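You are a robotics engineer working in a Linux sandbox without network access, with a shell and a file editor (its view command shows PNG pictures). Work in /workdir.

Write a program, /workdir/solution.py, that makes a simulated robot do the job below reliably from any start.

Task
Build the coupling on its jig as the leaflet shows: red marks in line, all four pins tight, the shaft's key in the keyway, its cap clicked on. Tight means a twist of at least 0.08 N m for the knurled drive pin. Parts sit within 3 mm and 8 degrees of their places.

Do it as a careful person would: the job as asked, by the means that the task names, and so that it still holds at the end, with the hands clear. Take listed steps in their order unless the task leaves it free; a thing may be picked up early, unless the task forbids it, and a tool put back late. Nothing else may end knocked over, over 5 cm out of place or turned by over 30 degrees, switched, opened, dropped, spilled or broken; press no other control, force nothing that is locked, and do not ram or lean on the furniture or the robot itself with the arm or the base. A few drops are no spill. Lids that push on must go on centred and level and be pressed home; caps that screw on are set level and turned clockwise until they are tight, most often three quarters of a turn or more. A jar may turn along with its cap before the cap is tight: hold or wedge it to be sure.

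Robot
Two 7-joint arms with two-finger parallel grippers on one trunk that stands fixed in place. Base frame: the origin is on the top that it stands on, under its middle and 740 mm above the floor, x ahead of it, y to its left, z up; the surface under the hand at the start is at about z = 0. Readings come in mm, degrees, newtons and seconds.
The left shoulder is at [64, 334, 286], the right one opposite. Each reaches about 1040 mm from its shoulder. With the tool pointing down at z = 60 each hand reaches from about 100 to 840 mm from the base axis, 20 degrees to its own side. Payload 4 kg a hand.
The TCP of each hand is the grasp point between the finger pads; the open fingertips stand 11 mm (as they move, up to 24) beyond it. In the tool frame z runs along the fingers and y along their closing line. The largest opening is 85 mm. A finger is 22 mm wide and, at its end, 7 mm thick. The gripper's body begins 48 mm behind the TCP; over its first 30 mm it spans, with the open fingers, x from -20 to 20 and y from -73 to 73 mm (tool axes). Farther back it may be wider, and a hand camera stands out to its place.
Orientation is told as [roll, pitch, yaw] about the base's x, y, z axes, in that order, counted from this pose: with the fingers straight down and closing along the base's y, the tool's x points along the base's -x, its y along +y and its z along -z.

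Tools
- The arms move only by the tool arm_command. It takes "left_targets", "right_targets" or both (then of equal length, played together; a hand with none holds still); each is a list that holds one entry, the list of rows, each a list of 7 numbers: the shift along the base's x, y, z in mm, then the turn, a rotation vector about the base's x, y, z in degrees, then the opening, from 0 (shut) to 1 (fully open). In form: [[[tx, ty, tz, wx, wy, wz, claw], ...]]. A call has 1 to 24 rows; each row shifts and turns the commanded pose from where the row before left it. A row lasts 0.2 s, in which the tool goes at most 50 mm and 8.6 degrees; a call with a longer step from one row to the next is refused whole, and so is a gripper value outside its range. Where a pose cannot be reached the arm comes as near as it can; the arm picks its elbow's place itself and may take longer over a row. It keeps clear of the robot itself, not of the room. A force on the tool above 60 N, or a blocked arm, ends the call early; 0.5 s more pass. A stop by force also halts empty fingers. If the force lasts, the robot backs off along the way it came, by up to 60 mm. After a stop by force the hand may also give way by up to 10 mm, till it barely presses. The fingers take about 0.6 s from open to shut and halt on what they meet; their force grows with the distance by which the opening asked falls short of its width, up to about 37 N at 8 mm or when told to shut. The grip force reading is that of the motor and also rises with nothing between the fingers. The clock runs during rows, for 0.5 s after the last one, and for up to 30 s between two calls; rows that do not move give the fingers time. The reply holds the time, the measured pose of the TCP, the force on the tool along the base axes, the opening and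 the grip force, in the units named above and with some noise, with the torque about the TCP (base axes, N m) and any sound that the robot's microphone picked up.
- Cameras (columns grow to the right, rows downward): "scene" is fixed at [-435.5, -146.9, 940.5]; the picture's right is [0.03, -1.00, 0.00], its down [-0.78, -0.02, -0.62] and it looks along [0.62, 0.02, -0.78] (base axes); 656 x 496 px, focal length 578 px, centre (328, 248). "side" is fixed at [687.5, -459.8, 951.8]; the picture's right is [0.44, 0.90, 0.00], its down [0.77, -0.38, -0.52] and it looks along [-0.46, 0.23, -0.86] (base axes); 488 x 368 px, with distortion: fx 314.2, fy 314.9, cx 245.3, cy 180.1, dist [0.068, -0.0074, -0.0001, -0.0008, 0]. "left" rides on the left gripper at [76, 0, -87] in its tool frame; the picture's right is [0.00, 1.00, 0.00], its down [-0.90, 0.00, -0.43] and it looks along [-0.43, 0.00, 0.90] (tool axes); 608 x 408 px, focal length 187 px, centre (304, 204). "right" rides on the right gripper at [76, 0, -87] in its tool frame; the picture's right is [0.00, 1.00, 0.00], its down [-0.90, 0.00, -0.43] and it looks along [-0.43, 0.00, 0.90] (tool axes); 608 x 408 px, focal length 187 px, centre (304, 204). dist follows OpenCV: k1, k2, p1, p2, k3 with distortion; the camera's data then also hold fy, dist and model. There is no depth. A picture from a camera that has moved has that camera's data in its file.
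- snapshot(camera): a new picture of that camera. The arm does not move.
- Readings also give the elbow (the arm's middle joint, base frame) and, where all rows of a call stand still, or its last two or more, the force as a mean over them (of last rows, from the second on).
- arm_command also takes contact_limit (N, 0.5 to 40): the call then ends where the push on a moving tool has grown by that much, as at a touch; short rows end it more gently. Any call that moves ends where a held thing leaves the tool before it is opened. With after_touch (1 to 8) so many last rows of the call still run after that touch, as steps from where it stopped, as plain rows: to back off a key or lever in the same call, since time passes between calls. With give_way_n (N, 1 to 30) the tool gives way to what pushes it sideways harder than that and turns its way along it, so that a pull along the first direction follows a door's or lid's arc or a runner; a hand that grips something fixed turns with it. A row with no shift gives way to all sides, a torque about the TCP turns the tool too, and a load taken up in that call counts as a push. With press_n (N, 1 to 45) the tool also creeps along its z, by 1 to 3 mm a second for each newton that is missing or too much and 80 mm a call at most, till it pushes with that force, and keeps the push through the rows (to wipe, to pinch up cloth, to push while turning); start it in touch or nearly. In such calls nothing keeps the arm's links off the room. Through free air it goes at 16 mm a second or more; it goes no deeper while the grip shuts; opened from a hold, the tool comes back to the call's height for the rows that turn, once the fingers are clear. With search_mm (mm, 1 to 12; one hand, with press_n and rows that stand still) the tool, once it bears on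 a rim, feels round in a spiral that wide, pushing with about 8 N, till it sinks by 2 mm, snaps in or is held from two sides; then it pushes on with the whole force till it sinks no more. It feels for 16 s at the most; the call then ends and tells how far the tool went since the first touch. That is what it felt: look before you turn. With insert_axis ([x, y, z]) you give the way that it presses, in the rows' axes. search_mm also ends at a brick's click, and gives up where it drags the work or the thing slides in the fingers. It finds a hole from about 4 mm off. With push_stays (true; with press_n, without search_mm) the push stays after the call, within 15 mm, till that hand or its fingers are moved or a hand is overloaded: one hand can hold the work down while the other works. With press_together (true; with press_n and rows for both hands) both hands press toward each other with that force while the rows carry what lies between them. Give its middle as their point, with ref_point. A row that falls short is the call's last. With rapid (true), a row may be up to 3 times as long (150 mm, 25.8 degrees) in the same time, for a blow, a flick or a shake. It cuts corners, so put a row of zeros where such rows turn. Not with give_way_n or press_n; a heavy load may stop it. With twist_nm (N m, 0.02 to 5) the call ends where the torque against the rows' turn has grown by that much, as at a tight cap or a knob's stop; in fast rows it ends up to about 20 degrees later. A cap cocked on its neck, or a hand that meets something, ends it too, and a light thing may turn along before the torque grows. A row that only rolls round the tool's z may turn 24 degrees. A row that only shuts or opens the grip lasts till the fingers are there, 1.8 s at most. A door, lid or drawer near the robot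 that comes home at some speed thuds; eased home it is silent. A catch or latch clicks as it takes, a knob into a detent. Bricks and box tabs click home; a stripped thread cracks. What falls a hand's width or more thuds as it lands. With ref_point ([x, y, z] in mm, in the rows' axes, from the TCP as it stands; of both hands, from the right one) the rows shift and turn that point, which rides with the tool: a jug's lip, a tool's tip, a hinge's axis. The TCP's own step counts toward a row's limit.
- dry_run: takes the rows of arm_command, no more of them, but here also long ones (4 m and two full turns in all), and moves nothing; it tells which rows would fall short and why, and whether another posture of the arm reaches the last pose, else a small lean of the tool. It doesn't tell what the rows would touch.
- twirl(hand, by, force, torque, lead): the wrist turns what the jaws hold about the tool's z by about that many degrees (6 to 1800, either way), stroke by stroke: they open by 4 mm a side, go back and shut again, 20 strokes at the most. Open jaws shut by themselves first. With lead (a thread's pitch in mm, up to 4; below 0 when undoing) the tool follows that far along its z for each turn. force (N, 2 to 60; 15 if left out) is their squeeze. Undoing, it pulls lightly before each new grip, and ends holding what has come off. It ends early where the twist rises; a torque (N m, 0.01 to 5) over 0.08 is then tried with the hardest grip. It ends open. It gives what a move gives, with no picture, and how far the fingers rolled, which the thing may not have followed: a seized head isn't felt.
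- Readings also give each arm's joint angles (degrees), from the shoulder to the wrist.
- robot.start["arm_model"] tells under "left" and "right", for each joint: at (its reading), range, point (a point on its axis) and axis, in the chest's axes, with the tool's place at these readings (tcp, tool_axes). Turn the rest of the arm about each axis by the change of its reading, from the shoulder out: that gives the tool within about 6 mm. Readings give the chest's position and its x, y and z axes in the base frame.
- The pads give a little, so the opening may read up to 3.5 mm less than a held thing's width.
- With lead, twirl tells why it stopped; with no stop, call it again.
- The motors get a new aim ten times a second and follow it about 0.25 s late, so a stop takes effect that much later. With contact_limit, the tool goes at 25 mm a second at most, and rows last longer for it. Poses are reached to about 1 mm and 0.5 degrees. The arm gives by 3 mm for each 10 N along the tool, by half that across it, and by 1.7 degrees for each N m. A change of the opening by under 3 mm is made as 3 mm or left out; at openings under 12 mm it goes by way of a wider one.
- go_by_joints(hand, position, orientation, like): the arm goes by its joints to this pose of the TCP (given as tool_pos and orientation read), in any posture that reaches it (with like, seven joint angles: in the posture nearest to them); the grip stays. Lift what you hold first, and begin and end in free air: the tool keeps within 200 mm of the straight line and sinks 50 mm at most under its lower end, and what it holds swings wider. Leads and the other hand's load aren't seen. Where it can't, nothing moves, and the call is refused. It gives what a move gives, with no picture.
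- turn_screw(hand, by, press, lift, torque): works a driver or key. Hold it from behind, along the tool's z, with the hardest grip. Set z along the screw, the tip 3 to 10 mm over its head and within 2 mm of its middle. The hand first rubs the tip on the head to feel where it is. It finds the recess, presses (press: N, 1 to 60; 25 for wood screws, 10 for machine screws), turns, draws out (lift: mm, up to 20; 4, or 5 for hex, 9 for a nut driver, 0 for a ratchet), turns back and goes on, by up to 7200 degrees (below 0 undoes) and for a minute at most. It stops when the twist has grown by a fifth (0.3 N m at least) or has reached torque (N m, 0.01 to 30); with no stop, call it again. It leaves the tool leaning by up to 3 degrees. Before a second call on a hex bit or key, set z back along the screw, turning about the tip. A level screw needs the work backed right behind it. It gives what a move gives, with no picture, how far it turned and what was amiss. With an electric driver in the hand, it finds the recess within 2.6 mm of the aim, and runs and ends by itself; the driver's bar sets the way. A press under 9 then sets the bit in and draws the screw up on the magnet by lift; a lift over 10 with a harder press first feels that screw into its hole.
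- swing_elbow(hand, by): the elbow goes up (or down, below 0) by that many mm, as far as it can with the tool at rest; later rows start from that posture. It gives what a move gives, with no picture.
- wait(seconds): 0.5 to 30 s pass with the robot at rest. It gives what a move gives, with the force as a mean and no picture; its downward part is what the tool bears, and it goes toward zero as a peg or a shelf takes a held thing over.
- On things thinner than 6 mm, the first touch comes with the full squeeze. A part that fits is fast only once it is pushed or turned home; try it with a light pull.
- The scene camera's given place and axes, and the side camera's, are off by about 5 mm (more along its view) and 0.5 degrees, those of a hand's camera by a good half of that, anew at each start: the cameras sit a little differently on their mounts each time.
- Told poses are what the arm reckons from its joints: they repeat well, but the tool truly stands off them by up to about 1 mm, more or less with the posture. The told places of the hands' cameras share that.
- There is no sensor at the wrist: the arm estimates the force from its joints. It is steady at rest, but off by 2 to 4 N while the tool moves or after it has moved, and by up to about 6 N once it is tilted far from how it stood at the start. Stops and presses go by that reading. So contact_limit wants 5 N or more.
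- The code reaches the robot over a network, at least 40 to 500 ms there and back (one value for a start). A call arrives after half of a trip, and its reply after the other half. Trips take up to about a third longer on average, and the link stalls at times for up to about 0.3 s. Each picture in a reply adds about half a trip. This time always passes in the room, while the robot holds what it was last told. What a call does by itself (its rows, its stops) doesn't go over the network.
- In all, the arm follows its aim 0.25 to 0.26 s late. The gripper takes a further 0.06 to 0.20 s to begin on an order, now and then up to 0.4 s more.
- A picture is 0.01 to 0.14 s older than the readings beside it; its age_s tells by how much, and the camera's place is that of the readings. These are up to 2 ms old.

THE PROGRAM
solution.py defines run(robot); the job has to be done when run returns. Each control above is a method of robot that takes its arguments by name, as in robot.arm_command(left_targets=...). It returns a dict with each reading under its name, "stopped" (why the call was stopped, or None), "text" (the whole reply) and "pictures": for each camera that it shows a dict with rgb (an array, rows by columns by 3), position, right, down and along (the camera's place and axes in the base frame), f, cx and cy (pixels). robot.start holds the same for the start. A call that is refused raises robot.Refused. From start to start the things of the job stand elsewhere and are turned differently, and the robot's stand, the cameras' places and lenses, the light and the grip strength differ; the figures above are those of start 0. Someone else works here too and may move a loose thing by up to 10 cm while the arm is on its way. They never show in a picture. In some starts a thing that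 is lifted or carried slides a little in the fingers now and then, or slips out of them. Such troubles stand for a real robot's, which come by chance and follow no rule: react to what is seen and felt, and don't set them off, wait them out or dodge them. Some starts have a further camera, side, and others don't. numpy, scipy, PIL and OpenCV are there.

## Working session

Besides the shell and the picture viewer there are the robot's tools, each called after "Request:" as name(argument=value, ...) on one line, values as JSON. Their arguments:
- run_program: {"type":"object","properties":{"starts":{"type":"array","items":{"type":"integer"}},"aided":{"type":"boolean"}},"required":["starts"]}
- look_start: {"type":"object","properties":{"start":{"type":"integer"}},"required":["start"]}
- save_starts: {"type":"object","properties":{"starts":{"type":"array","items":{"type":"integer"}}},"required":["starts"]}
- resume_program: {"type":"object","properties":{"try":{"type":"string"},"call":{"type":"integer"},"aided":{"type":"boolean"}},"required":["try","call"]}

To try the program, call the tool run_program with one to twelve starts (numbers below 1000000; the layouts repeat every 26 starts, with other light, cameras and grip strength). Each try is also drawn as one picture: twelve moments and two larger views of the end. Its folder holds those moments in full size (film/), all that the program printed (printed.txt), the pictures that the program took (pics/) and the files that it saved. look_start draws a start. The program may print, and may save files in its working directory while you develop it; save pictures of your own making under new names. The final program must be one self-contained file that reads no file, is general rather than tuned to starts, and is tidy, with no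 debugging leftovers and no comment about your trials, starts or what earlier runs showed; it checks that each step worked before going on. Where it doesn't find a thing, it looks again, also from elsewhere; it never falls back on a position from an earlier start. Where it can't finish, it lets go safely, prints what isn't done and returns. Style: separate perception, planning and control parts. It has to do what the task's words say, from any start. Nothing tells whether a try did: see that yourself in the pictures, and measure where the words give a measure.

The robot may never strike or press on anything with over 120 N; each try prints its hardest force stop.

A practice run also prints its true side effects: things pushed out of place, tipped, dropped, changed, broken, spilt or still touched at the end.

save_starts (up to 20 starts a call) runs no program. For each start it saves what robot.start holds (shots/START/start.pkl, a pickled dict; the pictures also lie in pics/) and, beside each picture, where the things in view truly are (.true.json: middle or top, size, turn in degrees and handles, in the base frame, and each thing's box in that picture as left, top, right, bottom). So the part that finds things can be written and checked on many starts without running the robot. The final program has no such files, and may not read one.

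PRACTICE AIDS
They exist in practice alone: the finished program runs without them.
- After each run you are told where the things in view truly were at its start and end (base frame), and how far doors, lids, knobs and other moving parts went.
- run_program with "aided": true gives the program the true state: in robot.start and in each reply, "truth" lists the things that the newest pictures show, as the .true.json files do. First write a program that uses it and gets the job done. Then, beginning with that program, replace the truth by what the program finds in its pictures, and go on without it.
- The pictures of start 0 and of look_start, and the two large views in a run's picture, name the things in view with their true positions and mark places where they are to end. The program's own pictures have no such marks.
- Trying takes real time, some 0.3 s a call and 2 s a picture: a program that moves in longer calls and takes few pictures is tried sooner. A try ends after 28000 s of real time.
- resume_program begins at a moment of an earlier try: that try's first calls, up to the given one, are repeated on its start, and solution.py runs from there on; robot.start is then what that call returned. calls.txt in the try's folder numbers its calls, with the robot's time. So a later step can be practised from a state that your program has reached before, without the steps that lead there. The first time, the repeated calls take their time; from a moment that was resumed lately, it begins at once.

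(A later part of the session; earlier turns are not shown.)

```bash
cd /workdir && cat src/50_plan.py src/52_path.py
```

```text
def part_solids(part, margin=2.0):
    if 6.0 < part.tilt < 174.0 and part.kind.length > part.kind.radius:
        return [Rod(part.point(z0 + min(r, (z1 - z0) / 2) / 2), part.point(z1 - min(r, (z1 - z0) / 2) / 2), r, margin)
                for r, z0, z1 in part.kind.profile]
    rise = np.sin(np.radians(part.tilt))
    return [Post(part.middle, r, max(part.point(z0)[2], part.point(z1)[2]) + r * rise, margin)
            for r, z0, z1 in part.kind.profile]


def part_spheres(kind, in_hand):
    """Spheres in the tool frame that cover a held part."""
    spheres = []
    for radius, z0, z1 in kind.profile:
        if radius > z1 - z0:
            spheres += [(*p, 9.0) for r in (radius - 7, radius / 2) for p in circle(r, (z0 + z1) / 2, int(r / 2.5) + 3)]
        else:
            spheres += [(0, 0, z, radius + 1) for z in np.linspace(z0 + radius / 2, z1 - radius / 2, 4)]
    spheres = np.array(spheres, float)
    return np.column_stack([apply(in_hand, spheres[:, :3]), spheres[:, 3]])


@dataclass
class Reach:
    """One way for an arm to do something: the tool poses in turn, and the posture at the first."""
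    side: str
    poses: np.ndarray
    joints: np.ndarray
    cost: float
    index: int


class Planner:
    """Finds postures and paths that keep clear of the room, the parts and the robot itself."""

    POSTURES = grid([0, -20, 20, -42, 42, -65, 65], [0, 1], [0, 1])
    FOLDS = ((-28, 100), (-20, 90), (-10, 80), (8, 72))  # shoulder and elbow angles that keep the hand high and near
    ROOMY = 20.0  # a gap beyond this is as good as any

    def __init__(self, start, station):
        self.station = station
        self.models = {side: ArmModel(start, side) for side in SIDES}
        self.joints = {side: np.array(start[f"{side}_joint angles"], float) for side in SIDES}
        self.camera_place = {side: apply(np.linalg.inv(self.models[side].forward(self.joints[side])),
                                         [start["pictures"][side]["position"]])[0] for side in SIDES}
        self.rest = {}
        self.leeway = 0.0  # more room for the furniture, once an arm has touched something
        self.random = np.random.default_rng(0)

    # ---- obstacles

    def leaflet(self, margin):
        width, depth, height = LEAFLET
        slope = spin(1, -LEAFLET_LEAN)[:, 0]
        return Block(self.station.leaflet, [(*slope, slope[0] * depth / 2), (-1, 0, 0, depth / 2), (0, 0, 1, height),
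                                            (0, 0, -1, 0), (0, 1, 0, width / 2), (0, -1, 0, width / 2)], margin)

    def furniture(self):
        station = self.station
        stock = [(1, 0, 0, STOCK_DEPTH - station.wall), (0, 0, 1, STOCK_HEIGHT)]
        return [self.leaflet(12.0 + self.leeway), Block(station.jig, [(1, 0, 0, -station.wall)], 40.0 + self.leeway),
                *(Block(station.jig, [*stock, (0, sign, 0, -STOCK_ASIDE)], 10.0 + self.leeway) for sign in (-1, 1))]

    def known_solids(self, without=()):
        jig = self.station.jig
        solids = [Post(jig[:3, 3], FLANGE_RADIUS, JIG_TOP, 1.0)]
        solids += [Block.box(jig @ upright((x, y, 0)), *size, 1.5) for x, y, *size in (JIG_PLATE, *RACKS)]
        return solids + [s for part in self.station.parts if part not in without for s in part_solids(part)]

    def bench_solids(self, without=()):
        """What is known to stand on the bench, and the room that parts still to be found may take up."""
        unknown = [HEADROOM, Post(self.station.jig[:3, 3], FLANGE_RADIUS, self.station.coupling_top()[2] + 25.0, 4.0)]
        return self.known_solids(without) + ([] if self.station.surveyed else unknown)

    def arm_solids(self, side, joints):
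        model = self.models[side]
        frames = model.frames(joints)
        rods = [Rod(a, b, r, SELF_MARGIN) for (a, b), r in zip(model.links(frames), model.link_radii)]
        wrist, palm, left, right = apply(frames[-1] @ model.tool, [(0, 0, -300), (25, 0, -130), (0, 45, -20), (0, -45, -20)])
        return rods + [Rod(palm, end, r, SELF_MARGIN) for end, r in ((wrist, 55), (left, 60), (right, 60), (palm, 90))]

    def large_solids(self, side, other_at_rest=True):
        other = other_side(side)
        joints = self.rest[other] if other_at_rest and other in self.rest else self.joints[other]
        return self.furniture() + MAST + self.arm_solids(other, joints)

    def robot_spheres(self, hands):
        """Spheres that cover the whole robot as it stands, to tell what it hides in a picture."""
        pole = MAST[2]
        spheres = [(*p, 24) for p in np.linspace(pole.a, pole.b, 30)] + [(0, 0, 12, 52), (0, 0, 60, 45)]
        spheres += [(*p, 16) for p in grid(np.linspace(-92, 68, 9), [-19, 0, 19], [103])]
        for side, model in self.models.items():
            frames, hand = model.frames(self.joints[side]), hands[side]
            spheres += [(*p, r) for ends, r in zip(model.links(frames), model.link_radii) for p in np.linspace(*ends, 8)]
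            spheres += list(np.column_stack([apply(frames[-1] @ model.tool, hand[:, :3]), hand[:, 3]]))
        return np.array(spheres)

    # ---- gaps

    def hand_gap(self, poses, spheres, solids):
        centres = apply(poses, spheres[:, :3])
        return least_gap(solids, centres, spheres[:, 3])

    def limb_gap(self, side, joints, spheres, large):
        """The gap of the arm's links to large things, and of its hand to its own links."""
        model = self.models[side]
        frames = model.frames(joints)
        ends = model.links(frames)
        shares = np.linspace(0, 1, 4)[:, None]
        centres = ends[..., 2:, None, 0, :] * (1 - shares) + ends[..., 2:, None, 1, :] * shares
        radii = np.repeat(model.link_radii[2:], len(shares))
        centres = centres.reshape(joints.shape[:-1] + (len(radii), 3))
        gap = np.minimum(least_gap(large, centres, radii), (centres[..., 2] - radii).min(-1) - 80.0)
        hand = apply(frames[-1] @ model.tool, spheres[:, :3])
        for k in range(4):
            own = segment_gap(hand, ends[..., k, None, 0, :], ends[..., k, None, 1, :]) - spheres[:, 3]
            gap = np.minimum(gap, own.min(-1) - model.link_radii[k] - SELF_MARGIN)
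        return gap

    # ---- postures

    def reach(self, side, poses, spheres, solids, costs=0.0, limit=40, carried_from=None):
        """Ways to pass the tool poses of each row (n x k x 4 x 4) in one posture, the best first.

        spheres holds the hand's spheres for each of the k poses; carried_from, the postures that a load comes from."""
        model, large = self.models[side], self.large_solids(side)
        wrists = poses[..., :3, 3] - model.hand * poses[..., :3, 2]
        span = np.linalg.norm(wrists - model.shoulder, axis=-1)
        rows = np.flatnonzero(((span > 245) & (span < model.upper + model.fore - 4)).all(-1))
        costs = np.broadcast_to(costs, len(poses))
        origins = np.broadcast_to(self.joints[side] if carried_from is None else carried_from, (len(poses), 7))
        toll = 1 / 250 if carried_from is None else 1 / 60
        gaps = np.full((len(solids + large) + 1, len(rows)), self.ROOMY)
        for k in reversed(range(poses.shape[1])):
            centres = apply(poses[rows, k], spheres[k][:, :3])
            gaps = np.minimum(gaps, each_gap([FLOOR, *solids, *large], centres, spheres[k][:, 3], self.ROOMY))
            rows, gaps = rows[gaps.min(0) >= 0], gaps[:, gaps.min(0) >= 0]
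        costs = costs[rows] + ((1 - gaps[1:] / self.ROOMY) ** 4 + ramp(gaps[1:], 3.0, 0.0)).sum(0)
        order = np.argsort(costs, kind="stable")
        found = []
        for first in range(0, len(order), 60):
            batch = order[first:first + 60]
            joints, cost = self._postures(side, poses[rows[batch]], spheres[-1], large, origins[rows[batch]], toll)
            found += [Reach(side, poses[rows[b]], q, c + costs[b], rows[b])
                      for b, q, c in zip(batch, joints, cost) if np.isfinite(c)]
            if len(found) >= limit:
                break
        return sorted(found, key=lambda way: way.cost)

    def _postures(self, side, poses, spheres, large, origins, toll):
        model, count = self.models[side], len(self.POSTURES)
        options = np.tile(self.POSTURES, (len(poses), 1))
        row = np.repeat(np.arange(len(poses)), count)
        first, ok = model.inverse(poses[row, 0], *options.T)
        cost = (options[:, 0] / 45) ** 2 + 0.5 * options[:, 1] + 0.3 * options[:, 2]
        cost += toll * np.abs((first - origins[row]) * [1, 1, 1, 1, 1, 1, 0.5]).max(-1)
        alive = np.flatnonzero(ok)
        joints = first[alive]
        for k in range(poses.shape[1]):
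            if k:
                joints, ok = model.follow(joints, poses[row[alive], k])
                alive, joints = alive[ok], joints[ok]
            room = np.minimum(model.joint_room(joints) + 4.0 * (joints[:, 3] > 130), np.abs(joints[:, 5]) - 6.0)
            room = np.minimum(room, np.minimum(joints[:, 3] - 6.0, model.joint_room(joints) * 3))
            alive, joints, room = alive[room > 6], joints[room > 6], room[room > 6]
            gap = self.limb_gap(side, joints, spheres, large)
            cost[alive] += (np.maximum(0, 1 - room / 25) ** 2 * 2 + np.maximum(0, 1 - gap / 40) ** 2 * 2) / poses.shape[1]
            alive, joints = alive[gap >= 0], joints[gap >= 0]
        total = np.full(len(row), np.inf)
        total[alive] = cost[alive]
        best = total.reshape(-1, count).argmin(-1) + count * np.arange(len(poses))
        return first[best], total[best]

    def viewpoint(self, side, target, aim, spheres, heading=None, lean=0.0):
        """The best pose from which the target lies at the aim, a point of the tool frame; or None."""
        options = grid(np.arange(0, 360, 15), np.arange(-45, 61, 15))
        poses = tool_pose((0, 0, 0), *options.T)
        poses[:, :3, 3] = target - apply(poses, [aim])[:, 0]
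        costs = ((options[:, 1] - lean) / 20) ** 2
        if heading is not None:
            costs += (wrap(options[:, 0] - heading) / 30) ** 2
        eyes = apply(poses, [self.camera_place[side]])
        lines = eyes + np.linspace(0, 0.95, 12)[:, None] * (target - eyes)
        blockers = [self.leaflet(12.0), *MAST, *(Post(m.base, 47, 330, 10.0) for m in self.models.values())]
        costs += 6.0 * (least_gap(blockers, lines, np.zeros(12)) < -5)
        ways = self.reach(side, poses[:, None], [spheres], self.bench_solids() + [HEADROOM], costs, limit=12)
        return ways[0] if ways else None

    def choose_rest(self):
        """For each arm a high, folded posture that it can swing to and that points away from the work."""
        spheres, large = hand_spheres(FULL_OPENING), self.furniture() + MAST
        for side, model in self.models.items():
            swings = np.arange(-160, 161, 5.0)
            joints = np.array([[[swing, lean, 0, bend, 0, 100, 0] for swing in swings]
                               for lean, bend in self.FOLDS]) * model.signs
            tool = model.forward(joints)
            gap = np.minimum(self.limb_gap(side, joints, spheres, large), self.hand_gap(tool, spheres, large))
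            blocked = np.cumsum(gap < self.ROOMY, axis=1)
            now = np.argmin(np.abs(joints[0, :, 0] - self.joints[side][0]))
            free = (blocked == blocked[:, now, None]) & (gap >= self.ROOMY)
            elbow = model.links(model.frames(joints))[..., 4, 0, :]
            intrusion = sum(np.exp(-np.linalg.norm((point - busy)[..., :2], axis=-1) / 200)
                            for point in (tool[..., :3, 3], elbow)
                            for busy in (self.station.jig[:3, 3], self.models[other_side(side)].base))
            score = 10 * free + gap / 400 - intrusion - np.abs(swings - swings[now]) / 1500
            self.rest[side] = joints[np.unravel_index(np.argmax(score), score.shape)]


class PathSearch:
    """Finds straight joint moves that lead an arm to a posture, with a load kept low and clear of the jig."""

    STOP_COST = 20.0  # a stop on the way counts as so many degrees of joint motion
    LEG_HEIGHTS = (14.0, 14.0, 14.0, 25.0, 42.0, 60.0, 80.0, 105.0)

    def __init__(self, planner, side, start, goal, hand, load, clearance):
        self.planner, self.side, self.model = planner, side, planner.models[side]
        self.ends = np.array([start, goal])
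        self.load, self.spheres, self.clearance = load, np.vstack([hand, load]), clearance
        self.large = planner.large_solids(side, other_at_rest=False)
        self.solids = planner.bench_solids() + self.large + [FLOOR]
        self.end_tools = self.model.forward(self.ends)
        self.end_gaps = np.minimum(self._gaps(self.ends, self.end_tools), 10.0)

    def find(self):
        """The postures to go to in turn, or None."""
        if not len(self.load) and np.isfinite(self._leg_costs(self.ends[:1], self.ends[1:])[0]):
            return self._in_short_legs(self.ends)
        for spread, count, lowered in ((12.0, 80, 600), (25.0, 200, 150), (45.0, 400, 0)):
            vias = [self._scattered(count, spread), *map(self._withdrawn, self.ends)]
            if len(self.load) and lowered:
                vias.append(self._lowered(lowered, 4.0 * spread))
            vias = np.vstack(vias)
            vias = vias[(self.model.joint_room(vias) > 6) & (np.abs(vias[:, 5]) > 12) & (vias[:, 3] > 15)]
            route = self._cheapest_route(np.vstack([self.ends, vias[self._clear(vias)]]))
            if route is not None:
                return self._in_short_legs(route)
        return None

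    def _gaps(self, joints, tools):
        """For each posture the hand's gap to each solid, and last the gap of the arm's links."""
        gaps = each_gap(self.solids, apply(tools, self.spheres[:, :3]), self.spheres[:, 3], self.clearance + 10.0)
        return np.stack([*gaps, self.planner.limb_gap(self.side, joints, self.spheres, self.large)], -1)

    def _clear(self, joints):
        """Whether postures keep the clearance; near its ends a path needs no more from a solid than these have."""
        tools = self.model.forward(joints)
        away = np.linalg.norm(tools[..., None, :3, 3] - self.end_tools[:, :3, 3], axis=-1)
        needed = np.minimum(self.clearance, (self.end_gaps - 3.0 + 0.12 * away[..., None]).min(-2))
        return (self._gaps(joints, tools) >= needed).all(-1) & (tools[..., 2, 2] < -0.05)

    def _load_place(self, tools):
        """Where the load's middle is over the bench, with the height of its lowest point."""
        centres = apply(tools, self.load[:, :3])
        return np.concatenate([centres[..., :2].mean(-2), (centres[..., 2:] - self.load[:, 3:]).min(-2)], -1)

    def _hazard(self, joints):
        """How bad it would be if the load fell from each posture; 1 for an empty hand."""
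        if not len(self.load):
            return np.ones(joints.shape[:-1])
        place = self._load_place(self.model.forward(joints))
        from_jig = np.linalg.norm(place[..., :2] - self.planner.station.jig[:2, 3], axis=-1)
        return np.maximum(place[..., 2] / 15.0, 1.0) + 5.0 * ramp(from_jig, 130.0, 60.0)

    def _lengths(self, a, b):
        shifts = self.model.forward(a)[..., :3, 3] - self.model.forward(b)[..., :3, 3]
        return self.STOP_COST + np.abs(a - b).max(-1) + 0.2 * np.linalg.norm(shifts, axis=-1)

    def _leg_costs(self, a, b):
        ok = np.ones(len(a), bool)
        steps = np.abs((b - a) * [1, 1, 1, 1, 0.6, 0.6, 0.3]).max(-1) / 1.0 + 2
        for most in (5, 15, 400):
            if ok.any():
                ok[ok] = self._clear(np.linspace(a[ok], b[ok], int(min(most, steps[ok].max())))).all(0)
        return np.where(ok, self._lengths(a, b) * self._hazard(np.linspace(a, b, 7)).mean(0), np.inf)

    def _cheapest_route(self, nodes):
        """Searches on guessed costs, and works out the true ones only for the legs that look best."""
        hazard = self._hazard(nodes)
        costs = self._lengths(nodes[:, None], nodes[None]) * (hazard[:, None] + hazard) / 2
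        known = np.eye(len(nodes), dtype=bool)
        for turn in range(40):
            if turn == 39:
                costs[~known] = np.inf
            (outward, inward), (_, onward) = dijkstra(costs, indices=[0, 1], return_predecessors=True)
            if not np.isfinite(inward[0]):
                return None
            route = [0]
            while route[-1] != 1:
                route.append(onward[route[-1]])
            if known[route[:-1], route[1:]].all():
                return nodes[route]
            through = np.where(known, np.inf, outward[:, None] + costs + inward)
            a, b = np.unravel_index(np.argsort(through, axis=None)[:60], through.shape)
            costs[a, b] = costs[b, a] = self._leg_costs(nodes[a], nodes[b])
            known[a, b] = known[b, a] = True

    def _between(self, count):
        shares = self.planner.random.choice([0.0, 0.25, 0.5, 0.75, 1.0, 1.0], (count, 1))
        return shares, self.ends[0] + shares * (self.ends[1] - self.ends[0])

    def _scattered(self, count, spread):
        _, joints = self._between(count)
        return joints + self.planner.random.normal(0, spread, joints.shape) * [1, 0.7, 0.7, 0.7, 0.5, 0.7, 0.5]

    def _lowered(self, count, spread):
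        """Postures about the direct way that hold the load a little over the bench or over what stands on it."""
        random, (first, last) = self.planner.random, self._load_place(self.end_tools)
        shares, joints = self._between(count)
        places = first + np.clip(shares + random.normal(0, 0.3, shares.shape), 0, 1) * (last - first)
        places += random.normal(0, 1, places.shape) * spread * random.choice([0.1, 1.0, 1.7], shares.shape)
        places[:, 2] = random.choice([*self.LEG_HEIGHTS, first[2], last[2], last[2]], len(places))
        tools = self.model.forward(joints)
        for share in (0.5, 1.0):
            joints, ok = self.model.follow(joints, shifted(tools, share * (places - self._load_place(tools))))
        return joints[ok]

    def _withdrawn(self, joints):
        """Postures near this one with the tool raised or the arm folded."""
        postures = [[joints[0], lean, 0, bend, 0, np.copysign(100, joints[5]), joints[6]] for lean, bend in Planner.FOLDS]
        pose = self.model.forward(joints)
        for height in (25, 50, 75, 100, 150, 200, 250, 300):
            joints, ok = self.model.follow(joints, shifted(pose, height * UP))
            postures += [joints] if ok else []
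        return np.array(postures)

    def _in_short_legs(self, postures):
        """Splits legs until each keeps near its chord, as go_by_joints demands."""
        legs = []
        for a, b in zip(postures, postures[1:]):
            places = self.model.forward(np.linspace(a, b, 13))[:, :3, 3]
            sink = places[[0, -1], 2].min() - places[:, 2].min()
            if sink > 25 or segment_gap(places, places[0], places[-1]).max() > 110:
                legs += self._in_short_legs([a, (a + b) / 2, b])
            elif np.abs(b - a).max() > 0.2:
                legs.append(b)
        return legs
```

```bash
cd /workdir && cat src/55_grasp.py src/60_control.py
```

```text
@dataclass
class Grip:
    """One way of holding a part, with the tool poses that hold it so."""
    poses: np.ndarray
    width: float
    cost: float
    firm: bool = True  # good enough to fit the part with


@dataclass
class Transfer:
    part: Part
    seat: Seat
    pick: Reach  # the look, two poses on the way in, the grasp open and shut, two poses on the way up
    place: Reach  # the hover, half way down, the release, two poses on the way out
    start: np.ndarray  # the part's pose that this was planned for
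    width: float
    opening: float
    cost: float

    @property
    def side(self):
        return self.pick.side

    @property
    def end(self):
        """The part's pose when the hand lets go of it."""
        return self.place.poses[2] @ np.linalg.inv(self.pick.poses[4]) @ self.start


LOOK_DISTANCE = 60.0
HOVER_HEIGHT = 16.0
LIFT_HEIGHT = 20.0
RELEASE_PLAY = 9.0


def pad_poses(point, depth, width, headings, lean):
    """Tool poses with level jaws that reach so deep below a point, the pads bearing there as broadly as they can."""
    sine, cosine = abs(np.sin(np.radians(lean))), np.cos(np.radians(lean))
    aside = max(0.0, FINGER_HALF_WIDTH - depth / max(2 * sine, 1e-6))
    back = (depth - (FINGER_HALF_WIDTH - aside) * sine) / cosine
    poses = tool_pose((0, 0, 0), np.asarray(headings, float), lean)
    poses[:, :3, 3] = point - apply(poses, [(-np.sign(lean) * aside, 0.0, fingertip_reach(width) - back)])[:, 0]
    return poses


def standing_grips(part):
    """From above, round whichever end is up; last, aslant and so shallow that the part can be laid down."""
    kind, inverted = part.kind, part.tilt > 90.0
    frame = (part.reversed() if inverted else part).pose
    depth = min(kind.grip_depth / 2, 12.0)
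    along = kind.length - kind.grip_depth + depth
    width = 2 * kind.radius_at(kind.length - along if inverted else along)
    headings = np.arange(0.0, 360.0, 7.5)
    grips = [Grip(frame @ pad_poses(along * UP, depth, width, headings, lean), width, abs(lean) / 8)
             for lean in (0, 12, -12, 25, -24, 38, -38, 50, 62)]
    if kind.length > kind.radius:
        aslant = pad_poses((max(kind.length - 11.0, 18.5), 0, 0), kind.radius - 2.0, width, [180], 45)
        grips.append(Grip(frame @ upright((0, 0, 0), headings) @ make_pose(axes=spin(1, -90.0)) @ aslant, width, 8.0))
    return [grip for grip in grips if grip.width < FULL_OPENING]


def lying_grips(part):
    """Across the part near its top end; then, only to bring it into the open, elsewhere along it or by its ends."""
    kind, axis = part.kind, part.pose[:3, 2]
    level = make_pose(part.point(0.0), spin(2, azimuth_of(axis)) @ spin(1, part.tilt - 90.0))
    depth, top = min(kind.radius - 2.0, 10.5), max(kind.length - 11.0, 13.5)
    stances = [(0.0, 180, 45), (0.2, 180, 35), (0.5, 180, 55), (0.6, 180, 22), (0.8, 0, -18), (1.0, 0, 0), (1.6, 180, 0),
               (2.0, 0, 22), (2.0, 180, -18), (2.5, 0, 45), (3.0, 0, 60)]
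    places = [(0.0, top, depth), (1.0, top + 5.0, depth - 2.0), (2.0, top + 11.0, depth - 2.0)]
    if kind.length > 40.0:
        places += [(2.5, 18.0, 3.0), (3.0, 8.0, 3.0), (3.5, 0.0, 3.0)]
    grips = []
    for place_cost, along, reach in places:
        width = 2 * kind.radius_at(along + FINGER_HALF_WIDTH - 4.0)
        grips += [Grip(level @ pad_poses((along, 0, 0), reach, width, [heading], lean), width, place_cost + cost,
                       firm=place_cost < 1.5) for cost, heading, lean in stances]
    for aside, lean in grid([0, -4, 4, -7, 7], [0, 15, -15, 30, 45]):
        poses = pad_poses((kind.length / 2, aside, 0), 3.0 + abs(lean) / 15, kind.length, [90, -90], lean)
        if abs(aside) < 5.0 or lean == 0:
            grips += [Grip(level @ pose[None], kind.length, 2.0 + abs(aside) / 5 + abs(lean) / 20, False) for pose in poses]
    return [grip for grip in grips if grip.width < FULL_OPENING]


def grips_for(part):
    return lying_grips(part) if part.lying else standing_grips(part)


def seated_poses(seat, kind, hold):
    """All poses that count as that seat. A part that is to lie is rolled so that the hand is above it."""
    part = Part(kind, shifted(seat.pose, seat.short * UP))
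    if part.lying:
        part.pose = part.pose @ upright((0, 0, 0), -azimuth_of(-hold[2, :3]))
    turns = np.arange(-seat.freedom, seat.freedom + 1.0, 15.0)
    return slid(part.pose, grid([0], [0], turns), upright(part.middle))


class TransferPlanner:
    """Chooses the arm, the grip and the postures that take a part to a seat."""

    PLAYS = ((20.0, 0.0), (12.0, 0.5), (7.0, 1.5), (4.5, 3.0))  # how much wider than the part the jaws open, and its cost
    AWKWARD = 6.5  # a transfer that costs more is better done in two

    def __init__(self, planner):
        self.planner, self.station = planner, planner.station
        self.failed_grasps = []
        self.known_picks = {}

    def lift_of(self, part):
        """The shift that takes a part clear of what it lies in or against, and out from under the jig's flange."""
        spheres = part_spheres(part.kind, part.pose)
        outward = (spheres[:, :3] - self.station.jig[:3, 3]) * (1, 1, 0)
        under = FLANGE_RADIUS + 8.0 + spheres[:, 3] - np.linalg.norm(outward, axis=1)
        aside = max(under.max(), 0.0) * unit(outward[under.argmax()]) * (part.middle[2] < JIG_TOP - 15.0)
        shifts = aside + (LIFT_HEIGHT + np.arange(0.0, 70.0, 5.0))[:, None] * UP
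        gaps = least_gap(self.planner.bench_solids([part]), spheres[:, :3] + shifts[:, None], spheres[:, 3])
        return shifts[np.argmax(gaps > -2.0)]

    def picks(self, side, part, grip, opening):
        key = side, grip.poses.tobytes(), opening
        if key not in self.known_picks:
            lift = self.lift_of(part)
            poses = np.stack([*(backed_off(grip.poses, d) for d in (LOOK_DISTANCE, 30.0, 12.0, 0.0)), grip.poses,
                              shifted(grip.poses, lift), shifted(grip.poses, lift + 30.0 * UP)], 1)
            spheres = [hand_spheres(opening)] * 4 + [hand_spheres(grip.width)] * 3
            on_key = ramp(np.abs(grip.poses[:, :3, 1] @ part.pose[:3, 0]), 0.25, 0.7)
            costs = 4.0 * on_key * (part.kind is SHAFT and not part.lying)
            for failed in self.failed_grasps:
                alike = np.abs((grip.poses[:, :3, :3] * failed[:3, :3]).sum(1)).min(-1) > 0.9
                costs += 4.0 * alike * (np.linalg.norm(grip.poses[:, :3, 3] - failed[:3, 3], axis=-1) < 8.0)
            solids = self.planner.bench_solids([part])
            self.known_picks[key] = self.planner.reach(side, poses, spheres, solids, costs, limit=60)
        return self.known_picks[key]

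    def places(self, side, part, seat, tools, hold, width, origins):
        hover = seat.entry - seat.short + (LIFT_HEIGHT if seat.on_bench else HOVER_HEIGHT)
        poses = np.stack([shifted(tools, hover * UP), shifted(tools, hover / 2 * UP), tools,
                          backed_off(tools, 20.0), backed_off(tools, 50.0)], 1)
        loaded = np.vstack([hand_spheres(width), part_spheres(part.kind, hold)])
        spheres = [loaded, hand_spheres(width)] + [hand_spheres(width + RELEASE_PLAY)] * 3
        return self.planner.reach(side, poses, spheres, self.planner.bench_solids([part]), 0.0, 60, origins)

    def options(self, part, seat):
        """The transfers in one grip, as a stream in the order of the grips' costs."""
        steepest = 13.0 if not (part.lying or seat.on_bench) else 85.0
        trials = [(grip.cost + cost, grip, play) for grip in grips_for(part)
                  for play, cost in self.PLAYS if grip.firm or Part(part.kind, seat.pose).lying or not part.lying]
        for cost, grip, play in sorted(trials, key=lambda trial: trial[0]):
            holds = np.linalg.inv(grip.poses) @ part.pose
            tool = seated_poses(seat, part.kind, holds[0])[0] @ np.linalg.inv(holds[0])
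            if -tool[2, 2] > np.cos(np.radians(steepest)):
                opening = min(grip.width + play, FULL_OPENING)
                yield cost, [Transfer(part, seat, pick, place, part.pose, grip.width, opening, cost + pick.cost + place.cost)
                             for side in SIDES for pick, place in self._paired(side, part, seat, grip, opening, holds)]

    def _paired(self, side, part, seat, grip, opening, holds):
        picks = self.picks(side, part, grip, opening)
        if not picks:
            return []
        hold = holds[picks[0].index]
        targets = seated_poses(seat, part.kind, hold)
        if len(targets) > 1:
            places = self.places(side, part, seat, targets @ np.linalg.inv(hold), hold, grip.width, picks[0].joints)
            return [(picks[0], place) for place in places[:1]]
        tools = targets[0] @ np.linalg.inv(holds[[pick.index for pick in picks]])
        places = self.places(side, part, seat, tools, hold, grip.width, [pick.joints for pick in picks])
        return [(picks[place.index], place) for place in places]

    def direct(self, part, seat):
        """The best transfer in one grip, or None."""
        best = None
        for cost, transfers in self.options(part, seat):
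            best = cheapest([best, *transfers])
            if best and best.cost < cost + 2.4:
                break
        return best

    def free_spots(self, part):
        """Clear places on the bench, those that suit both arms first."""
        planner, jig = self.planner, self.station.jig
        spots = apply(jig, grid(np.arange(-200, 201, 20), np.arange(-400, 401, 20), [0]))
        solids = planner.bench_solids([part]) + planner.furniture() + MAST
        room = least_gap(solids, spots[:, None] + 5 * UP, np.zeros(1), 200.0) - max(part.kind.radius, 25.0)
        spans = np.array([np.linalg.norm(spots - model.base, axis=1) for model in planner.models.values()])
        costs = (((spans - 470) / 200) ** 4).sum(0) + 3 * np.maximum(0, 1 - room / 60) ** 2
        costs += np.linalg.norm(spots - part.middle, axis=1) / 300.0
        chosen = []
        for k in np.argsort(costs):
            if room[k] > 15 and spans[:, k].min() > 150 and all(np.linalg.norm(spots[k] - s) > 70 for s in chosen):
                chosen.append(spots[k])
        return chosen[:10]

    def cost_after(self, first, seat):
        """What it would cost to take a part on to a seat from where a transfer leaves it."""
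        first.part.pose = first.end
        second = self.direct(first.part, seat)
        first.part.pose = first.start
        return second.cost if second else np.inf

    def staged(self, part, seat, most):
        """A transfer to a spot on the bench from which the part goes to its seat, each costing less than most; or None."""
        for spot in self.free_spots(part):
            first = self.direct(part, Seat(resting_pose(part.kind, spot, 0.0), on_bench=True))
            if first and first.cost < most and self.cost_after(first, seat) < most:
                return first
        return None

    def laid_down(self, part):
        """A transfer that lays the part on its side in the open, in such a way that it can be stood up there; or None."""
        for spot in self.free_spots(part):
            stand = Seat(resting_pose(part.kind, spot, 0.0), on_bench=True)
            for turn in (0.0, 90.0, -90.0, 180.0):
                pose = lying_pose(part.kind, spot + part.kind.radius * UP, azimuth_of(spot - self.station.jig[:3, 3]) + turn)
                first = self.direct(part, Seat(pose, freedom=30.0, on_bench=True))
                if first and np.isfinite(self.cost_after(first, stand)):
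                    return first
        return None

    def either_end(self, part, plan):
        """What a plan gives for the part, or for it end for end where that makes no difference."""
        transfer = plan(part)
        if part.kind.reversible and part.lying and (transfer is None or transfer.cost > self.AWKWARD):
            part.pose = part.reversed().pose
            transfer = cheapest([transfer, plan(part)])
            part.pose = transfer.start if transfer else part.pose
        return transfer

    def hemmed_in(self, part):
        """Whether the hand would find no room at the part once the flange and the pins are on the jig."""
        station, listed = self.station, self.station.parts
        station.parts = [Part(kind, seat_on(station.jig, kind, place).pose) for kind in (FLANGE, PIN)
                         for place in station.free_places(kind)]
        self.known_picks = {}
        room = any(self.picks(side, part, grip, grip.width + 12.0) for grip in grips_for(part) for side in SIDES)
        station.parts, self.known_picks = listed, {}
        return not room

    def choose(self, parts, seat, ready):
        """How one of the parts gets to the seat, or at least nearer to it; None if there is no way."""
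        self.known_picks = {}
        strays = [part for part in parts if not ready(part)]
        best = cheapest(self.direct(part, seat) for part in parts if ready(part))
        if best and best.cost < self.AWKWARD and not strays:
            return best
        most = best.cost - 2.0 if best and not strays else np.inf
        plans = [(part, lambda p: self.staged(p, seat, most)) for part in strays or parts]
        plans += [(part, self.laid_down) for part in strays if part.kind not in (FLANGE, PIN)]
        return next(filter(None, (self.either_end(part, plan) for part, plan in plans)), best)

    def aside(self, part):
        """A transfer that brings a part into the open, or None."""
        seat = seat_on(self.station.jig, part.kind, self.station.free_places(part.kind)[0])
        return self.choose([part], seat, lambda _: False)

    def clearing(self, part):
        """A transfer that takes away another loose part which is in the hand's way to this one, or None."""
        def gap(other):
            return least_gap(part_solids(other), part_spheres(part.kind, part.pose)[None, :, :3], part.kind.radius)[0]

        neighbours = sorted((other for other in self.station.loose() if other is not part and gap(other) < 35.0), key=gap)
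        return next(filter(None, map(self.aside, neighbours)), None)


def cheapest(ways):
    return min(filter(None, ways), key=lambda way: way.cost, default=None)


# ======================================================================================
# Control
# ======================================================================================

class Trouble(Exception):
    """A step did not go as planned."""


class Arms:
    """Moves the arms, keeps their last readings and takes pictures."""

    BUMPS = ("passed its limit", "was blocked", "leant on")

    def __init__(self, robot, planner):
        self.robot, self.planner = robot, planner
        self.reading = robot.start
        self.opening = {side: FULL_OPENING for side in SIDES}
        self.load = {side: np.zeros((0, 4)) for side in SIDES}
        self.resting = set()
        self.sounds = []
        self.camera_fix = {side: np.eye(4) for side in SIDES}

    def call(self, control, **arguments):
        self.reading = getattr(self.robot, control)(**arguments)
        self.sounds += [line for line in self.reading["text"].splitlines() if line.startswith("heard")]
        for side in SIDES:
            self.planner.joints[side] = np.array(self.reading[f"{side}_joint angles"], float)
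        return self.reading

    def check_for_bump(self):
        if any(words in self.reading["text"] for words in self.BUMPS):
            self.planner.leeway = min(self.planner.leeway + 8.0, 16.0)
            raise Trouble("an arm ran into something")

    def pose(self, side):
        axes = Rotation.from_euler("xyz", self.reading[f"{side}_orientation"], degrees=True).as_matrix()
        return make_pose(self.reading[f"{side}_tool_pos"], axes @ TOOL_DOWN)

    def width(self, side):
        return self.reading[f"{side}_grip_width"]

    def spheres(self, side):
        return np.vstack([hand_spheres(self.width(side)), self.load[side]])

    def view_of(self, camera, picture):
        view = View(camera, picture, self.planner.robot_spheres({side: self.spheres(side) for side in SIDES}))
        view.pose = view.told @ self.camera_fix.get(camera, np.eye(4))
        if self.planner.station.leaflet is not None:
            view.hide_block(self.planner.leaflet(5.0))
        return view

    def look(self, camera):
        return self.view_of(camera, self.robot.snapshot(camera=camera)["pictures"][camera])

    def rows(self, side, steps, **options):
        """Plays steps of (shift, turn) until one of them is stopped."""
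        claw = self.opening[side] / FULL_OPENING
        rows = [[*map(float, step), claw] for step in steps]
        for first in range(0, len(rows), 24):
            if self.call("arm_command", **{f"{side}_targets": [rows[first:first + 24]]}, **options)["stopped"]:
                break

    def move(self, side, target, speed=100.0, **options):
        """A straight move that starts and ends gently."""
        pose = self.pose(side)
        step = np.concatenate([target[:3, 3] - pose[:3, 3], turn_between(pose, target)])
        count = int(max(np.linalg.norm(step[:3]) / (0.2 * speed), np.linalg.norm(step[3:]) / 5.0)) + 2
        shares = np.linspace(0, 1, count + 1)
        shares = np.diff(shares - 0.5 * np.sin(2 * np.pi * shares) / (2 * np.pi))
        self.rows(side, [*(shares[:, None] * step), np.zeros(6)], **options)
        self.check_for_bump()

    def settle(self, side, target):
        """Takes out what is left between the tool and a pose that it has just gone to."""
        pose = self.pose(side)
        shift, turn = target[:3, 3] - pose[:3, 3], turn_between(pose, target)
        if np.linalg.norm(shift) > 0.6 or np.linalg.norm(turn) > 0.5:
            self.move(side, target, 25.0)

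    def feel_toward(self, side, target, speed=25.0, limit=7.0):
        """Goes toward a pose until something is touched; tells how far short of it the tool is.

        The force reading drifts while the arm moves, so a first stop is tried once more, a little harder."""
        for force in (limit, limit + 4.0):
            self.move(side, target, speed, contact_limit=force)
            short = np.linalg.norm(target[:3, 3] - self.pose(side)[:3, 3])
            if short < 2.5 or self.width(side) < 2.0:
                break
        return short

    def set_opening(self, side, opening):
        self.opening[side] = float(np.clip(opening, 0.0, FULL_OPENING))
        self.rows(side, np.zeros((2, 6)))

    def find_way(self, side, start, goal):
        """The postures that lead from one to another with the most clearance to be had, or None."""
        hand, load = hand_spheres(self.width(side)), self.load[side]
        searches = (PathSearch(self.planner, side, start, goal, hand, load, clearance).find()
                    for clearance in ((9.0, 4.0) if len(load) else (20.0, 10.0, 4.0)))
        return next((path for path in searches if path is not None), None)

    def travel(self, side, goal, path=None):
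        """Takes the arm through free air to a posture, the other arm having made room."""
        self.rest(other_side(side))
        self.resting.discard(side)
        self._travel_alone(side, goal, path)

    def rest(self, side):
        if side not in self.resting:
            self._travel_alone(side, self.planner.rest[side])
            self.resting.add(side)

    def _travel_alone(self, side, goal, path=None):
        for _ in range(3):
            path = path or self.find_way(side, self.planner.joints[side], goal)
            if path is not None and all(self._swing(side, joints) for joints in path):
                return
            path = None
        raise Trouble(f"no clear way for the {side} arm")

    def _swing(self, side, joints, halvings=3):
        """One straight joint move, taken in halves where the robot refuses it whole."""
        pose = self.planner.models[side].forward(joints)
        angles = Rotation.from_matrix(pose[:3, :3] @ TOOL_DOWN).as_euler("xyz", degrees=True)
        try:
            self.call("go_by_joints", hand=side, position=pose[:3, 3].tolist(), orientation=angles.tolist(),
                      like=joints.tolist())
        except self.robot.Refused:
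            middle = (self.planner.joints[side] + joints) / 2
            return halvings > 0 and all(self._swing(side, goal, halvings - 1) for goal in (middle, joints))
        self.check_for_bump()
        if self.reading["stopped"]:
            raise Trouble(f"the {side} arm was stopped on its way: {self.reading['stopped']}")
        return True
```

```bash
cd /workdir && cat src/30_vision.py src/36_parts.py
```

```text
# ======================================================================================
# Perception
# ======================================================================================

def ramp(values, zero, one):
    return np.clip((values - zero) / (one - zero), 0.0, 1.0)


def sample(image, pixels):
    pixels = np.asarray(pixels, np.float32)
    return cv2.remap(image, pixels[..., 0], pixels[..., 1], cv2.INTER_LINEAR, borderMode=cv2.BORDER_CONSTANT)


class View:
    """One picture with its camera, what the robot and the leaflet hide of it, and its colours by class."""

    FAR = 5000.0

    def __init__(self, name, picture, robot_spheres):
        self.name = name
        self.told = make_pose(picture["position"], unit([picture[k] for k in ("right", "down", "along")]).T)
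        self.pose = self.told
        self.lens = np.array([[picture["f"], 0, picture["cx"] - 0.5],
                              [0, picture.get("fy", picture["f"]), picture["cy"] - 0.5], [0, 0, 1]])
        rgb = np.ascontiguousarray(picture["rgb"][..., :3])
        if "dist" in picture:
            rgb = cv2.undistort(rgb, self.lens, np.array(picture["dist"], float))
        self.rgb = cv2.GaussianBlur(rgb.astype(np.float32), (0, 0), 0.6)
        self.size = rgb.shape[1::-1]
        self.open_range = np.full(rgb.shape[:2], self.FAR, np.float32)  # how far each pixel sees before something hides it
        self.hide_spheres(robot_spheres)
        self.classes = {name: np.uint8(255.0 * share + 0.5) for name, share in self._classify().items()}

    @property
    def visible(self):
        return self.open_range >= self.FAR

    def colour(self, name):
        """How far each pixel belongs to a colour class, from 0 to 1."""
        return self.classes[name] / np.float32(255.0)

    def project(self, points, pose=None):
        pose = self.pose if pose is None else pose
        local = (points - pose[:3, 3]) @ pose[:3, :3] @ self.lens.T
        return local[..., :2] / np.maximum(local[..., 2:], 1.0)

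    def rays(self, stride):
        columns, rows = np.meshgrid(*[np.arange(0, n, stride) + (stride - 1) / 2 for n in self.size])
        pixels = np.stack([columns, rows, np.ones_like(rows)], -1)
        return unit(pixels @ np.linalg.inv(self.lens).T @ self.pose[:3, :3].T).astype(np.float32)

    def hide_spheres(self, spheres):
        toward = spheres[:, :3] - self.pose[:3, 3]
        distance = np.linalg.norm(toward, axis=1)
        radius = spheres[:, 3] + 2.0 + 0.008 * distance
        outside = distance > radius + 20.0
        edge = np.sqrt(1.0 - (radius[outside] / distance[outside]) ** 2)
        hidden = self.rays(4) @ unit(toward[outside]).T.astype(np.float32) > edge
        self._hide(np.where(hidden, np.float32(distance - radius)[outside], np.float32(self.FAR)).min(-1, initial=self.FAR))

    def hide_block(self, block):
        slopes = self.rays(4) @ block.normals.T
        ranges = (block.offsets - block.normals @ self.pose[:3, 3]) / np.where(np.abs(slopes) < 1e-6, 1e-6, slopes)
        enter, leave = np.where(slopes < 0, ranges, 0.0).max(-1), np.where(slopes < 0, self.FAR, ranges).min(-1)
        self._hide(np.where(enter < leave, enter, self.FAR))

    def _hide(self, ranges):
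        ranges = cv2.resize(np.float32(ranges), self.size, interpolation=cv2.INTER_NEAREST)
        self.open_range = np.minimum(self.open_range, cv2.erode(ranges, np.ones((3, 3))))

    def shows(self, points):
        """Whether points (n x 3 or m x n x 3) are in the picture with nothing known to hide them."""
        pixels = np.round(self.project(points))
        ranges = sample(self.open_range, pixels.reshape(-1, *pixels.shape[-2:])).reshape(pixels.shape[:-1])
        return ranges > np.linalg.norm(points - self.pose[:3, 3], axis=-1)

    def _classify(self):
        """Soft colour classes, taken relative to the blue bench so that the light drops out."""
        log = np.log(self.rgb + 6.0)
        blue, light = log[..., 2] - log[..., 0], log.mean(-1)
        likely = (light > np.log(60.0)) & (log[..., 2] - log[..., 1] > 0.06) & self.visible
        if likely.sum() < 500:
            likely = np.ones_like(likely)
        level = np.percentile(blue[likely], 80)
        for _ in range(3):
            level = np.median(blue[likely & (np.abs(blue - level) < 0.07)])
        log = log - np.median(log[likely & (np.abs(blue - level) < 0.07)], axis=0)
        warm, red, light = log[..., 0] - log[..., 2], log[..., 0] - log[..., 1], log.mean(-1)
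        bench = ramp(warm, 0.21, 0.11) * ramp(red, -0.22, -0.12) * ramp(light, -1.15, -0.85) * ramp(light, 0.6, 0.4)
        plain = (1.0 - bench) * ramp(warm, 0.85, 0.6)
        pure_red = ramp(red - 0.62 * warm, -0.03, 0.1)
        return {"bench": bench,
                "shade": ramp(light, 0.0, -1.0),
                "dark": plain * ramp(light, 0.0, -0.35),
                "pale": plain * ramp(light, -0.5, -0.15),
                "orange": ramp(warm, 0.6, 1.0) * (1.0 - pure_red),
                "red": ramp(red, 0.4, 0.7) * pure_red}


class TopView:
    """Several pictures fused into maps of a part of the bench, one for each height and colour."""

    def __init__(self, views, centre, half_size, step):
        self.views, self.step = views, step
        self.count = (2 * np.asarray(half_size, float) / step * np.ones(2)).astype(int) + 1
        self.corner = np.asarray(centre[:2], float) - (self.count - 1) / 2 * step
        self.cells = np.dstack([*np.meshgrid(*[c + step * np.arange(n) for c, n in zip(self.corner, self.count)]),
                                np.zeros(self.count[::-1])])
        self.weights = [view.visible * cv2.resize(np.maximum(-view.rays(8)[..., 2], 0.0) ** 4, view.size)
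                        for view in views]
        self.layers = {}

    def layer(self, height, colour):
        """How much each cell shows that colour ("not ..." turns it round); 0 where nothing sees it."""
        if (height, colour) not in self.layers:
            total, seen = 0.0, 1e-4
            for view, weight in zip(self.views, self.weights):
                shade = view.colour(colour.removeprefix("not "))
                shade = 1.0 - shade if colour.startswith("not ") else shade
                plane = np.array([[self.step, 0, 0], [0, self.step, 0], [*self.corner, height] - view.pose[:3, 3]])
                both = cv2.warpPerspective(np.dstack([shade * weight, weight]).astype(np.float32),
                                           view.lens @ view.pose[:3, :3].T @ plane.T, tuple(self.count),
                                           flags=cv2.INTER_LINEAR | cv2.WARP_INVERSE_MAP)
                sharpness = (view.lens[0, 0] / max(view.pose[2, 3] - height, 60.0)) ** 2
                total, seen = total + sharpness * both[..., 0], seen + sharpness * both[..., 1]
            self.layers[height, colour] = (total / seen).astype(np.float32)
        return self.layers[height, colour]

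    def match(self, pattern, yaws=(0.0,)):
        """Best score and yaw in each cell for a pattern: groups of (points, colour, weight)."""
        pad = int(max(np.linalg.norm(points[:, :2], axis=1).max() for points, _, _ in pattern) / self.step) + 2
        padded = {(z, colour): np.pad(self.layer(z, colour), pad)
                  for points, colour, _ in pattern for z in set(points[:, 2])}
        columns, rows = self.count
        best, best_yaw = np.zeros((rows, columns), np.float32), np.zeros((rows, columns))
        for yaw in yaws:
            score = np.ones((rows, columns), np.float32)
            for points, colour, weight in pattern:
                offsets = np.round((points @ spin(2, yaw).T)[:, :2] / self.step).astype(int) + pad
                share = sum(padded[z, colour][j:j + rows, i:i + columns] for (i, j), z in zip(offsets, points[:, 2]))
                score *= (share / len(points)) ** weight
            best_yaw[score > best] = yaw
            best = np.maximum(best, score)
        return best, best_yaw

    def peak(self, score, yaw):
        """The best cell of a match, as (score, place, yaw)."""
        smooth = cv2.GaussianBlur(score, (0, 0), 1.0)
        index = np.unravel_index(np.argmax((smooth + score) * (score > 0)), score.shape)
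        return float(score[index]), self.cells[index].copy(), float(yaw[index])


def search(views, pattern, centre, half_size, steps):
    """Coarse to fine search for one turnable thing; steps are (mm, degrees). Gives score and pose."""
    yaw, spread = 0.0, 180.0
    for step, yaw_step in steps:
        top = TopView(views, centre, half_size, step)
        score, centre, yaw = top.peak(*top.match(pattern, yaw + np.arange(-spread, spread, yaw_step)))
        half_size, spread = 3 * step + max(np.abs(p[:, :2]).max() for p, _, _ in pattern), 1.5 * yaw_step
    return score, upright(centre, yaw)


def box_top(box, inset):
    x, y, length, width, height = box
    return grid(x + np.array([-1, 1]) * (length / 2 - inset), y + np.linspace(-1, 1, 6) * (width / 2 - inset), [height])


def box_surroundings(box, distance):
    x, y, length, width, _ = box
    ends = grid([x], y + np.array([-1, 1]) * (width / 2 + distance), [0])
    return np.vstack([ends, grid(x + np.array([-1, 1]) * (length / 2 + distance),
                                 y + np.linspace(-0.5, 0.5, 4) * width, [0])])


def find_jig(views):
    """The fixed flange on its dark plate between the two racks."""
    pattern = [(np.vstack([circle(53, JIG_TOP, 16), circle(23, JIG_TOP, 6)]), "pale", 1.0),
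               (circle(72, JIG_TOP, 16), "not pale", 1.0),
               (box_top(JIG_PLATE, 8), "not bench", 0.5),
               (np.vstack([box_top(rack, 8) for rack in RACKS]), "dark", 1.0),
               (np.vstack([box_surroundings(box, 14) for box in (JIG_PLATE, *RACKS)]), "bench", 1.0)]
    return search(views, pattern, (300, 0), (650, 800), [(8, 4), (2, 1)])


def leaflet_face(across, rise):
    points = grid([0], across, rise)
    points[:, 0] = LEAFLET[1] / 2 - points[:, 2] * np.tan(np.radians(LEAFLET_LEAN))
    return points


def find_leaflet(views, jig):
    """The white card that leans back from the jig."""
    half, depth = LEAFLET[0] / 2, LEAFLET[1]
    across = np.linspace(8 - half, half - 8, 9)
    pattern = [(leaflet_face(across, [8]), "pale", 1.0),
               (leaflet_face([8 - half, half - 8], [8, 40, 80, 130]), "pale", 1.0),
               (leaflet_face(across, [130, 250]), "pale", 0.5),
               (grid([depth / 2 + 10], across, [0]), "bench", 1.0),
               (leaflet_face([-10 - half, half + 10], [0, 8, 40]), "bench", 1.0)]
    return search(views, pattern, apply(jig, [(-280, 0, 0)])[0], 560, [(6, 3), (2, 1)])


def find_back_wall(views, jig):
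    """How far behind the jig the bench ends."""
    top = TopView(views, apply(jig, [(-300, 0, 0)])[0], 800, 6)
    behind = -(top.cells - jig[:3, 3]) @ jig[:3, 0]
    beside = np.abs((top.cells - jig[:3, 3]) @ jig[:3, 1])
    cells = behind[(top.layer(0.0, "bench") > 0.4) & (beside < 600) & (behind > 0)]
    counts, edges = np.histogram(cells, np.arange(0, 900, 12))
    return float(edges[np.argmax(counts < 8)])



def part_pattern(kind):
    """What a loose part looks like from above, about its middle; x points to its mark or along a pin to its head."""
    top = kind.length
    if kind is PIN:
        return [(grid([10, 15, 20, 26], [-4.5, 0, 4.5], [10]), "dark", 1.0),
                (grid([-26, -21, -16, -11], [0], [12]), "pale", 1.0),
                (np.vstack([grid([10, 18, 26], [-15, 15], [5]), grid([37], [-4, 4], [5])]), "bench", 1.0),
                (np.vstack([grid([-24, -16, -8], [-11, 11], [9]), [(-38, 0, 9)]]), "not pale", 1.0)]
    around = (circle(kind.radius + 9, 4, 16), "bench", 0.5)
    if kind is FLANGE:
        return [(np.vstack([circle(55, 12, 20), circle(31, 12, 10)]), "pale", 1.0), (circle(68, 6, 20), "bench", 1.0),
                (grid([36, 42, 48, 54], [0], [12]), "red", 0.3)]
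    colour, radii = kind.colours[0], {BUSH: [8.5], SPACER: [14, 18], CAP: [4, 9]}.get(kind, [2, 7])
    return [(np.vstack([circle(r, top, 12) for r in radii]), colour, 1.5),
            (circle(kind.radius + 5, top, 16), "not " + colour, 1.5), around]


def open_bench(station, points, boxes, margin):
    """Whether points lie clear of the jig's flange, of these boxes and of the stock at the wall."""
    x, y, _ = np.moveaxis((points - station.jig[:3, 3]) @ station.jig[:3, :3], -1, 0)
    free = (np.hypot(x, y) > FLANGE_RADIUS) & (x > STOCK_DEPTH - 80 - station.wall)
    for box_x, box_y, length, width, _ in boxes:
        free &= (np.abs(x - box_x) > length / 2 + margin) | (np.abs(y - box_y) > width / 2 + margin)
    return free


def in_the_open(station, part):
    """Whether nothing but the bench is under a part."""
    axis = np.array([part.point(z) for z in np.linspace(0.0, part.kind.length, 5)])
    return open_bench(station, axis, (JIG_PLATE, *RACKS), 0.0).all()


def find_parts(views, station, centre, half_size, step, kinds, least):
    """The loose parts that the views show in a part of the bench, as (score, part), the surest first."""
    top = TopView(views, centre, half_size, step)
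    free, found = open_bench(station, top.cells, RACKS, 0.0), []
    for kind in kinds:
        score, yaw = top.match(part_pattern(kind), np.arange(0, 360, 7.5) if kind in (PIN, FLANGE) else [0.0])
        score *= free
        for _ in range(kind.count + 3):
            value, place, turn = top.peak(score, yaw)
            if value > least:
                found.append((value, Part(kind, resting_pose(kind, place, turn))))
            score[np.linalg.norm(top.cells - place, axis=-1) < 1.5 * kind.radius + 4] = 0
    kept = []
    for value, part in sorted(found, key=lambda pair: -pair[0]):
        if not any(overlap(part, other) for _, other in kept):
            kept.append((value, part))
    return kept


def overlap(part, other):
    a, b = (np.array([p.point(z)[:2] for z in np.linspace(6, p.kind.length - 6, 6)]) for p in (part, other))
    return np.linalg.norm(a[:, None] - b, axis=-1).min() < 0.7 * (part.kind.radius + other.kind.radius)


def best_views(views, point, count):
    """The views that show a point largest."""
    def size(view):
        toward = point - view.pose[:3, 3]
        return view.shows(point + circle(8.0, 0.0, 6)).all() * view.lens[0, 0] * -toward[2] / (toward @ toward)

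    return [view for view in sorted(views, key=size, reverse=True)[:count] if size(view) > 0]


def refine_part(views, part, solids):
    """Sets a loose part's place and turn on the level by its edges; gives the share of them that the views bear out."""
    turn = 5.0 if part.kind is FLANGE or part.lying else 0.0
    share, part.pose = fit_edges(views, part.kind, part.pose, solids, 4.0, turn)
    return share


def turn_to_mark(views, flange):
    """Turns the flange's pose to its red mark; gives how plainly that shows."""
    turns = flange.pose @ upright((0, 0, 0), np.arange(0.0, 360.0, 1.0))
    marks = apply(turns, grid([36, 42, 48, 54], [-1.5, 1.5], [FLANGE_PLATE]))
    red = sum(sample(view.colour("red"), view.project(marks)).mean(-1) for view in views) / len(views)
    flange.pose = turns[np.argmax(red)]
    return red.max()


def key_at_foot(views, shaft, solids):
    """Looks for the shaft's black key at its foot. Gives how plainly it shows, and the pose turned to it."""
    heights = np.arange(5.0, 24.0, 3.0)
    key = np.vstack([grid([12.2], [-1.5, 0.0, 1.5], heights), grid([10.8], [-1.8, 1.8], heights)])
    beside = np.array([10.3 * direction(a) + z * UP for a in (-42.0, -32.0, 32.0, 42.0) for z in heights])
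    turns = np.arange(0.0, 360.0, 1.0)
    poses = shaft @ upright((0, 0, 0), turns)
    middles = apply(poses, [(12.0, 0.0, 14.0)])[:, 0]
    total, weight = np.zeros(len(turns)), np.zeros(len(turns))
    for view in views:
        eye = view.pose[:3, 3]
        toward = apply(np.linalg.inv(poses), [eye])[:, 0] - 14.0 * UP
        facing = ramp(unit(toward[:, :2])[:, 0], 0.35, 0.7) * ramp(np.hypot(*unit(toward[0])[:2]), 0.15, 0.4)
        facing *= view.shows(middles) * (least_gap(solids, sight_lines(middles, eye)[:, 16:], np.zeros(14)) > 0)
        inside, outside = (sample(view.colour("shade"), view.project(apply(poses, p))).mean(-1) for p in (key, beside))
        total, weight = total + facing * (inside - outside), weight + facing
    score = total / (weight + 0.15)
    best = np.argmax(score)
    near = np.arange(best - 20, best + 21)
    crest = np.maximum(score[near % 360] - 0.6 * score[best], 0.0) + 1e-9
    return score[best], shaft @ upright((0, 0, 0), np.average(near, weights=crest))


def turn_to_key(views, shaft, solids):
    """Turns the shaft's pose to its key, at whichever end that is; tells whether the views show it."""
    ends = [key_at_foot(views, end.pose, solids) for end in (shaft, shaft.reversed())]
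    plainness, pose = max(ends, key=lambda pair: pair[0])
    if plainness > 0.35:
        shaft.pose = pose
    return plainness > 0.35


def key_step(views, shaft):
    """How much a lying shaft's looks change where its key would end; a key on the bench shows only as a thin strip."""
    steps = []
    for view in views:
        across = unit(np.cross(shaft.pose[:3, 2], view.pose[:3, 3] - shaft.middle))
        along = np.array([shaft.point(z) for z in (*np.linspace(20.0, 30.0, 8), *np.linspace(34.0, 42.0, 8))])
        strip = along[:, None] + np.arange(-16.0, 16.1, 0.5)[:, None] * across
        keyed, plain = sample(np.log(view.rgb + 6.0), view.project(strip)).reshape(2, 8, -1, 3).mean(1)
        change = keyed - plain - gaussian_filter1d(keyed - plain, 3.0, axis=0)
        steps.append(np.sort(np.linalg.norm(change, axis=-1) * view.shows(strip).all(0))[-4:].mean())
    return np.linalg.norm(steps)


def list_parts(views, station):
    """The likeliest loose parts on the whole bench, as many of each kind as the coupling takes."""
    rated = []
    for score, part in find_parts(views, station, station.jig[:3, 3], 680, 2.0, KINDS, 0.25):
        share = refine_part(best_views(views, part.middle, 3), part, [])
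        if share > 0.25 and score * share > 0.1:
            rated.append((score * share, part))
    rated.sort(key=lambda pair: -pair[0])
    return [part for kind in KINDS for part in [p for _, p in rated if p.kind is kind][:kind.count]]
```

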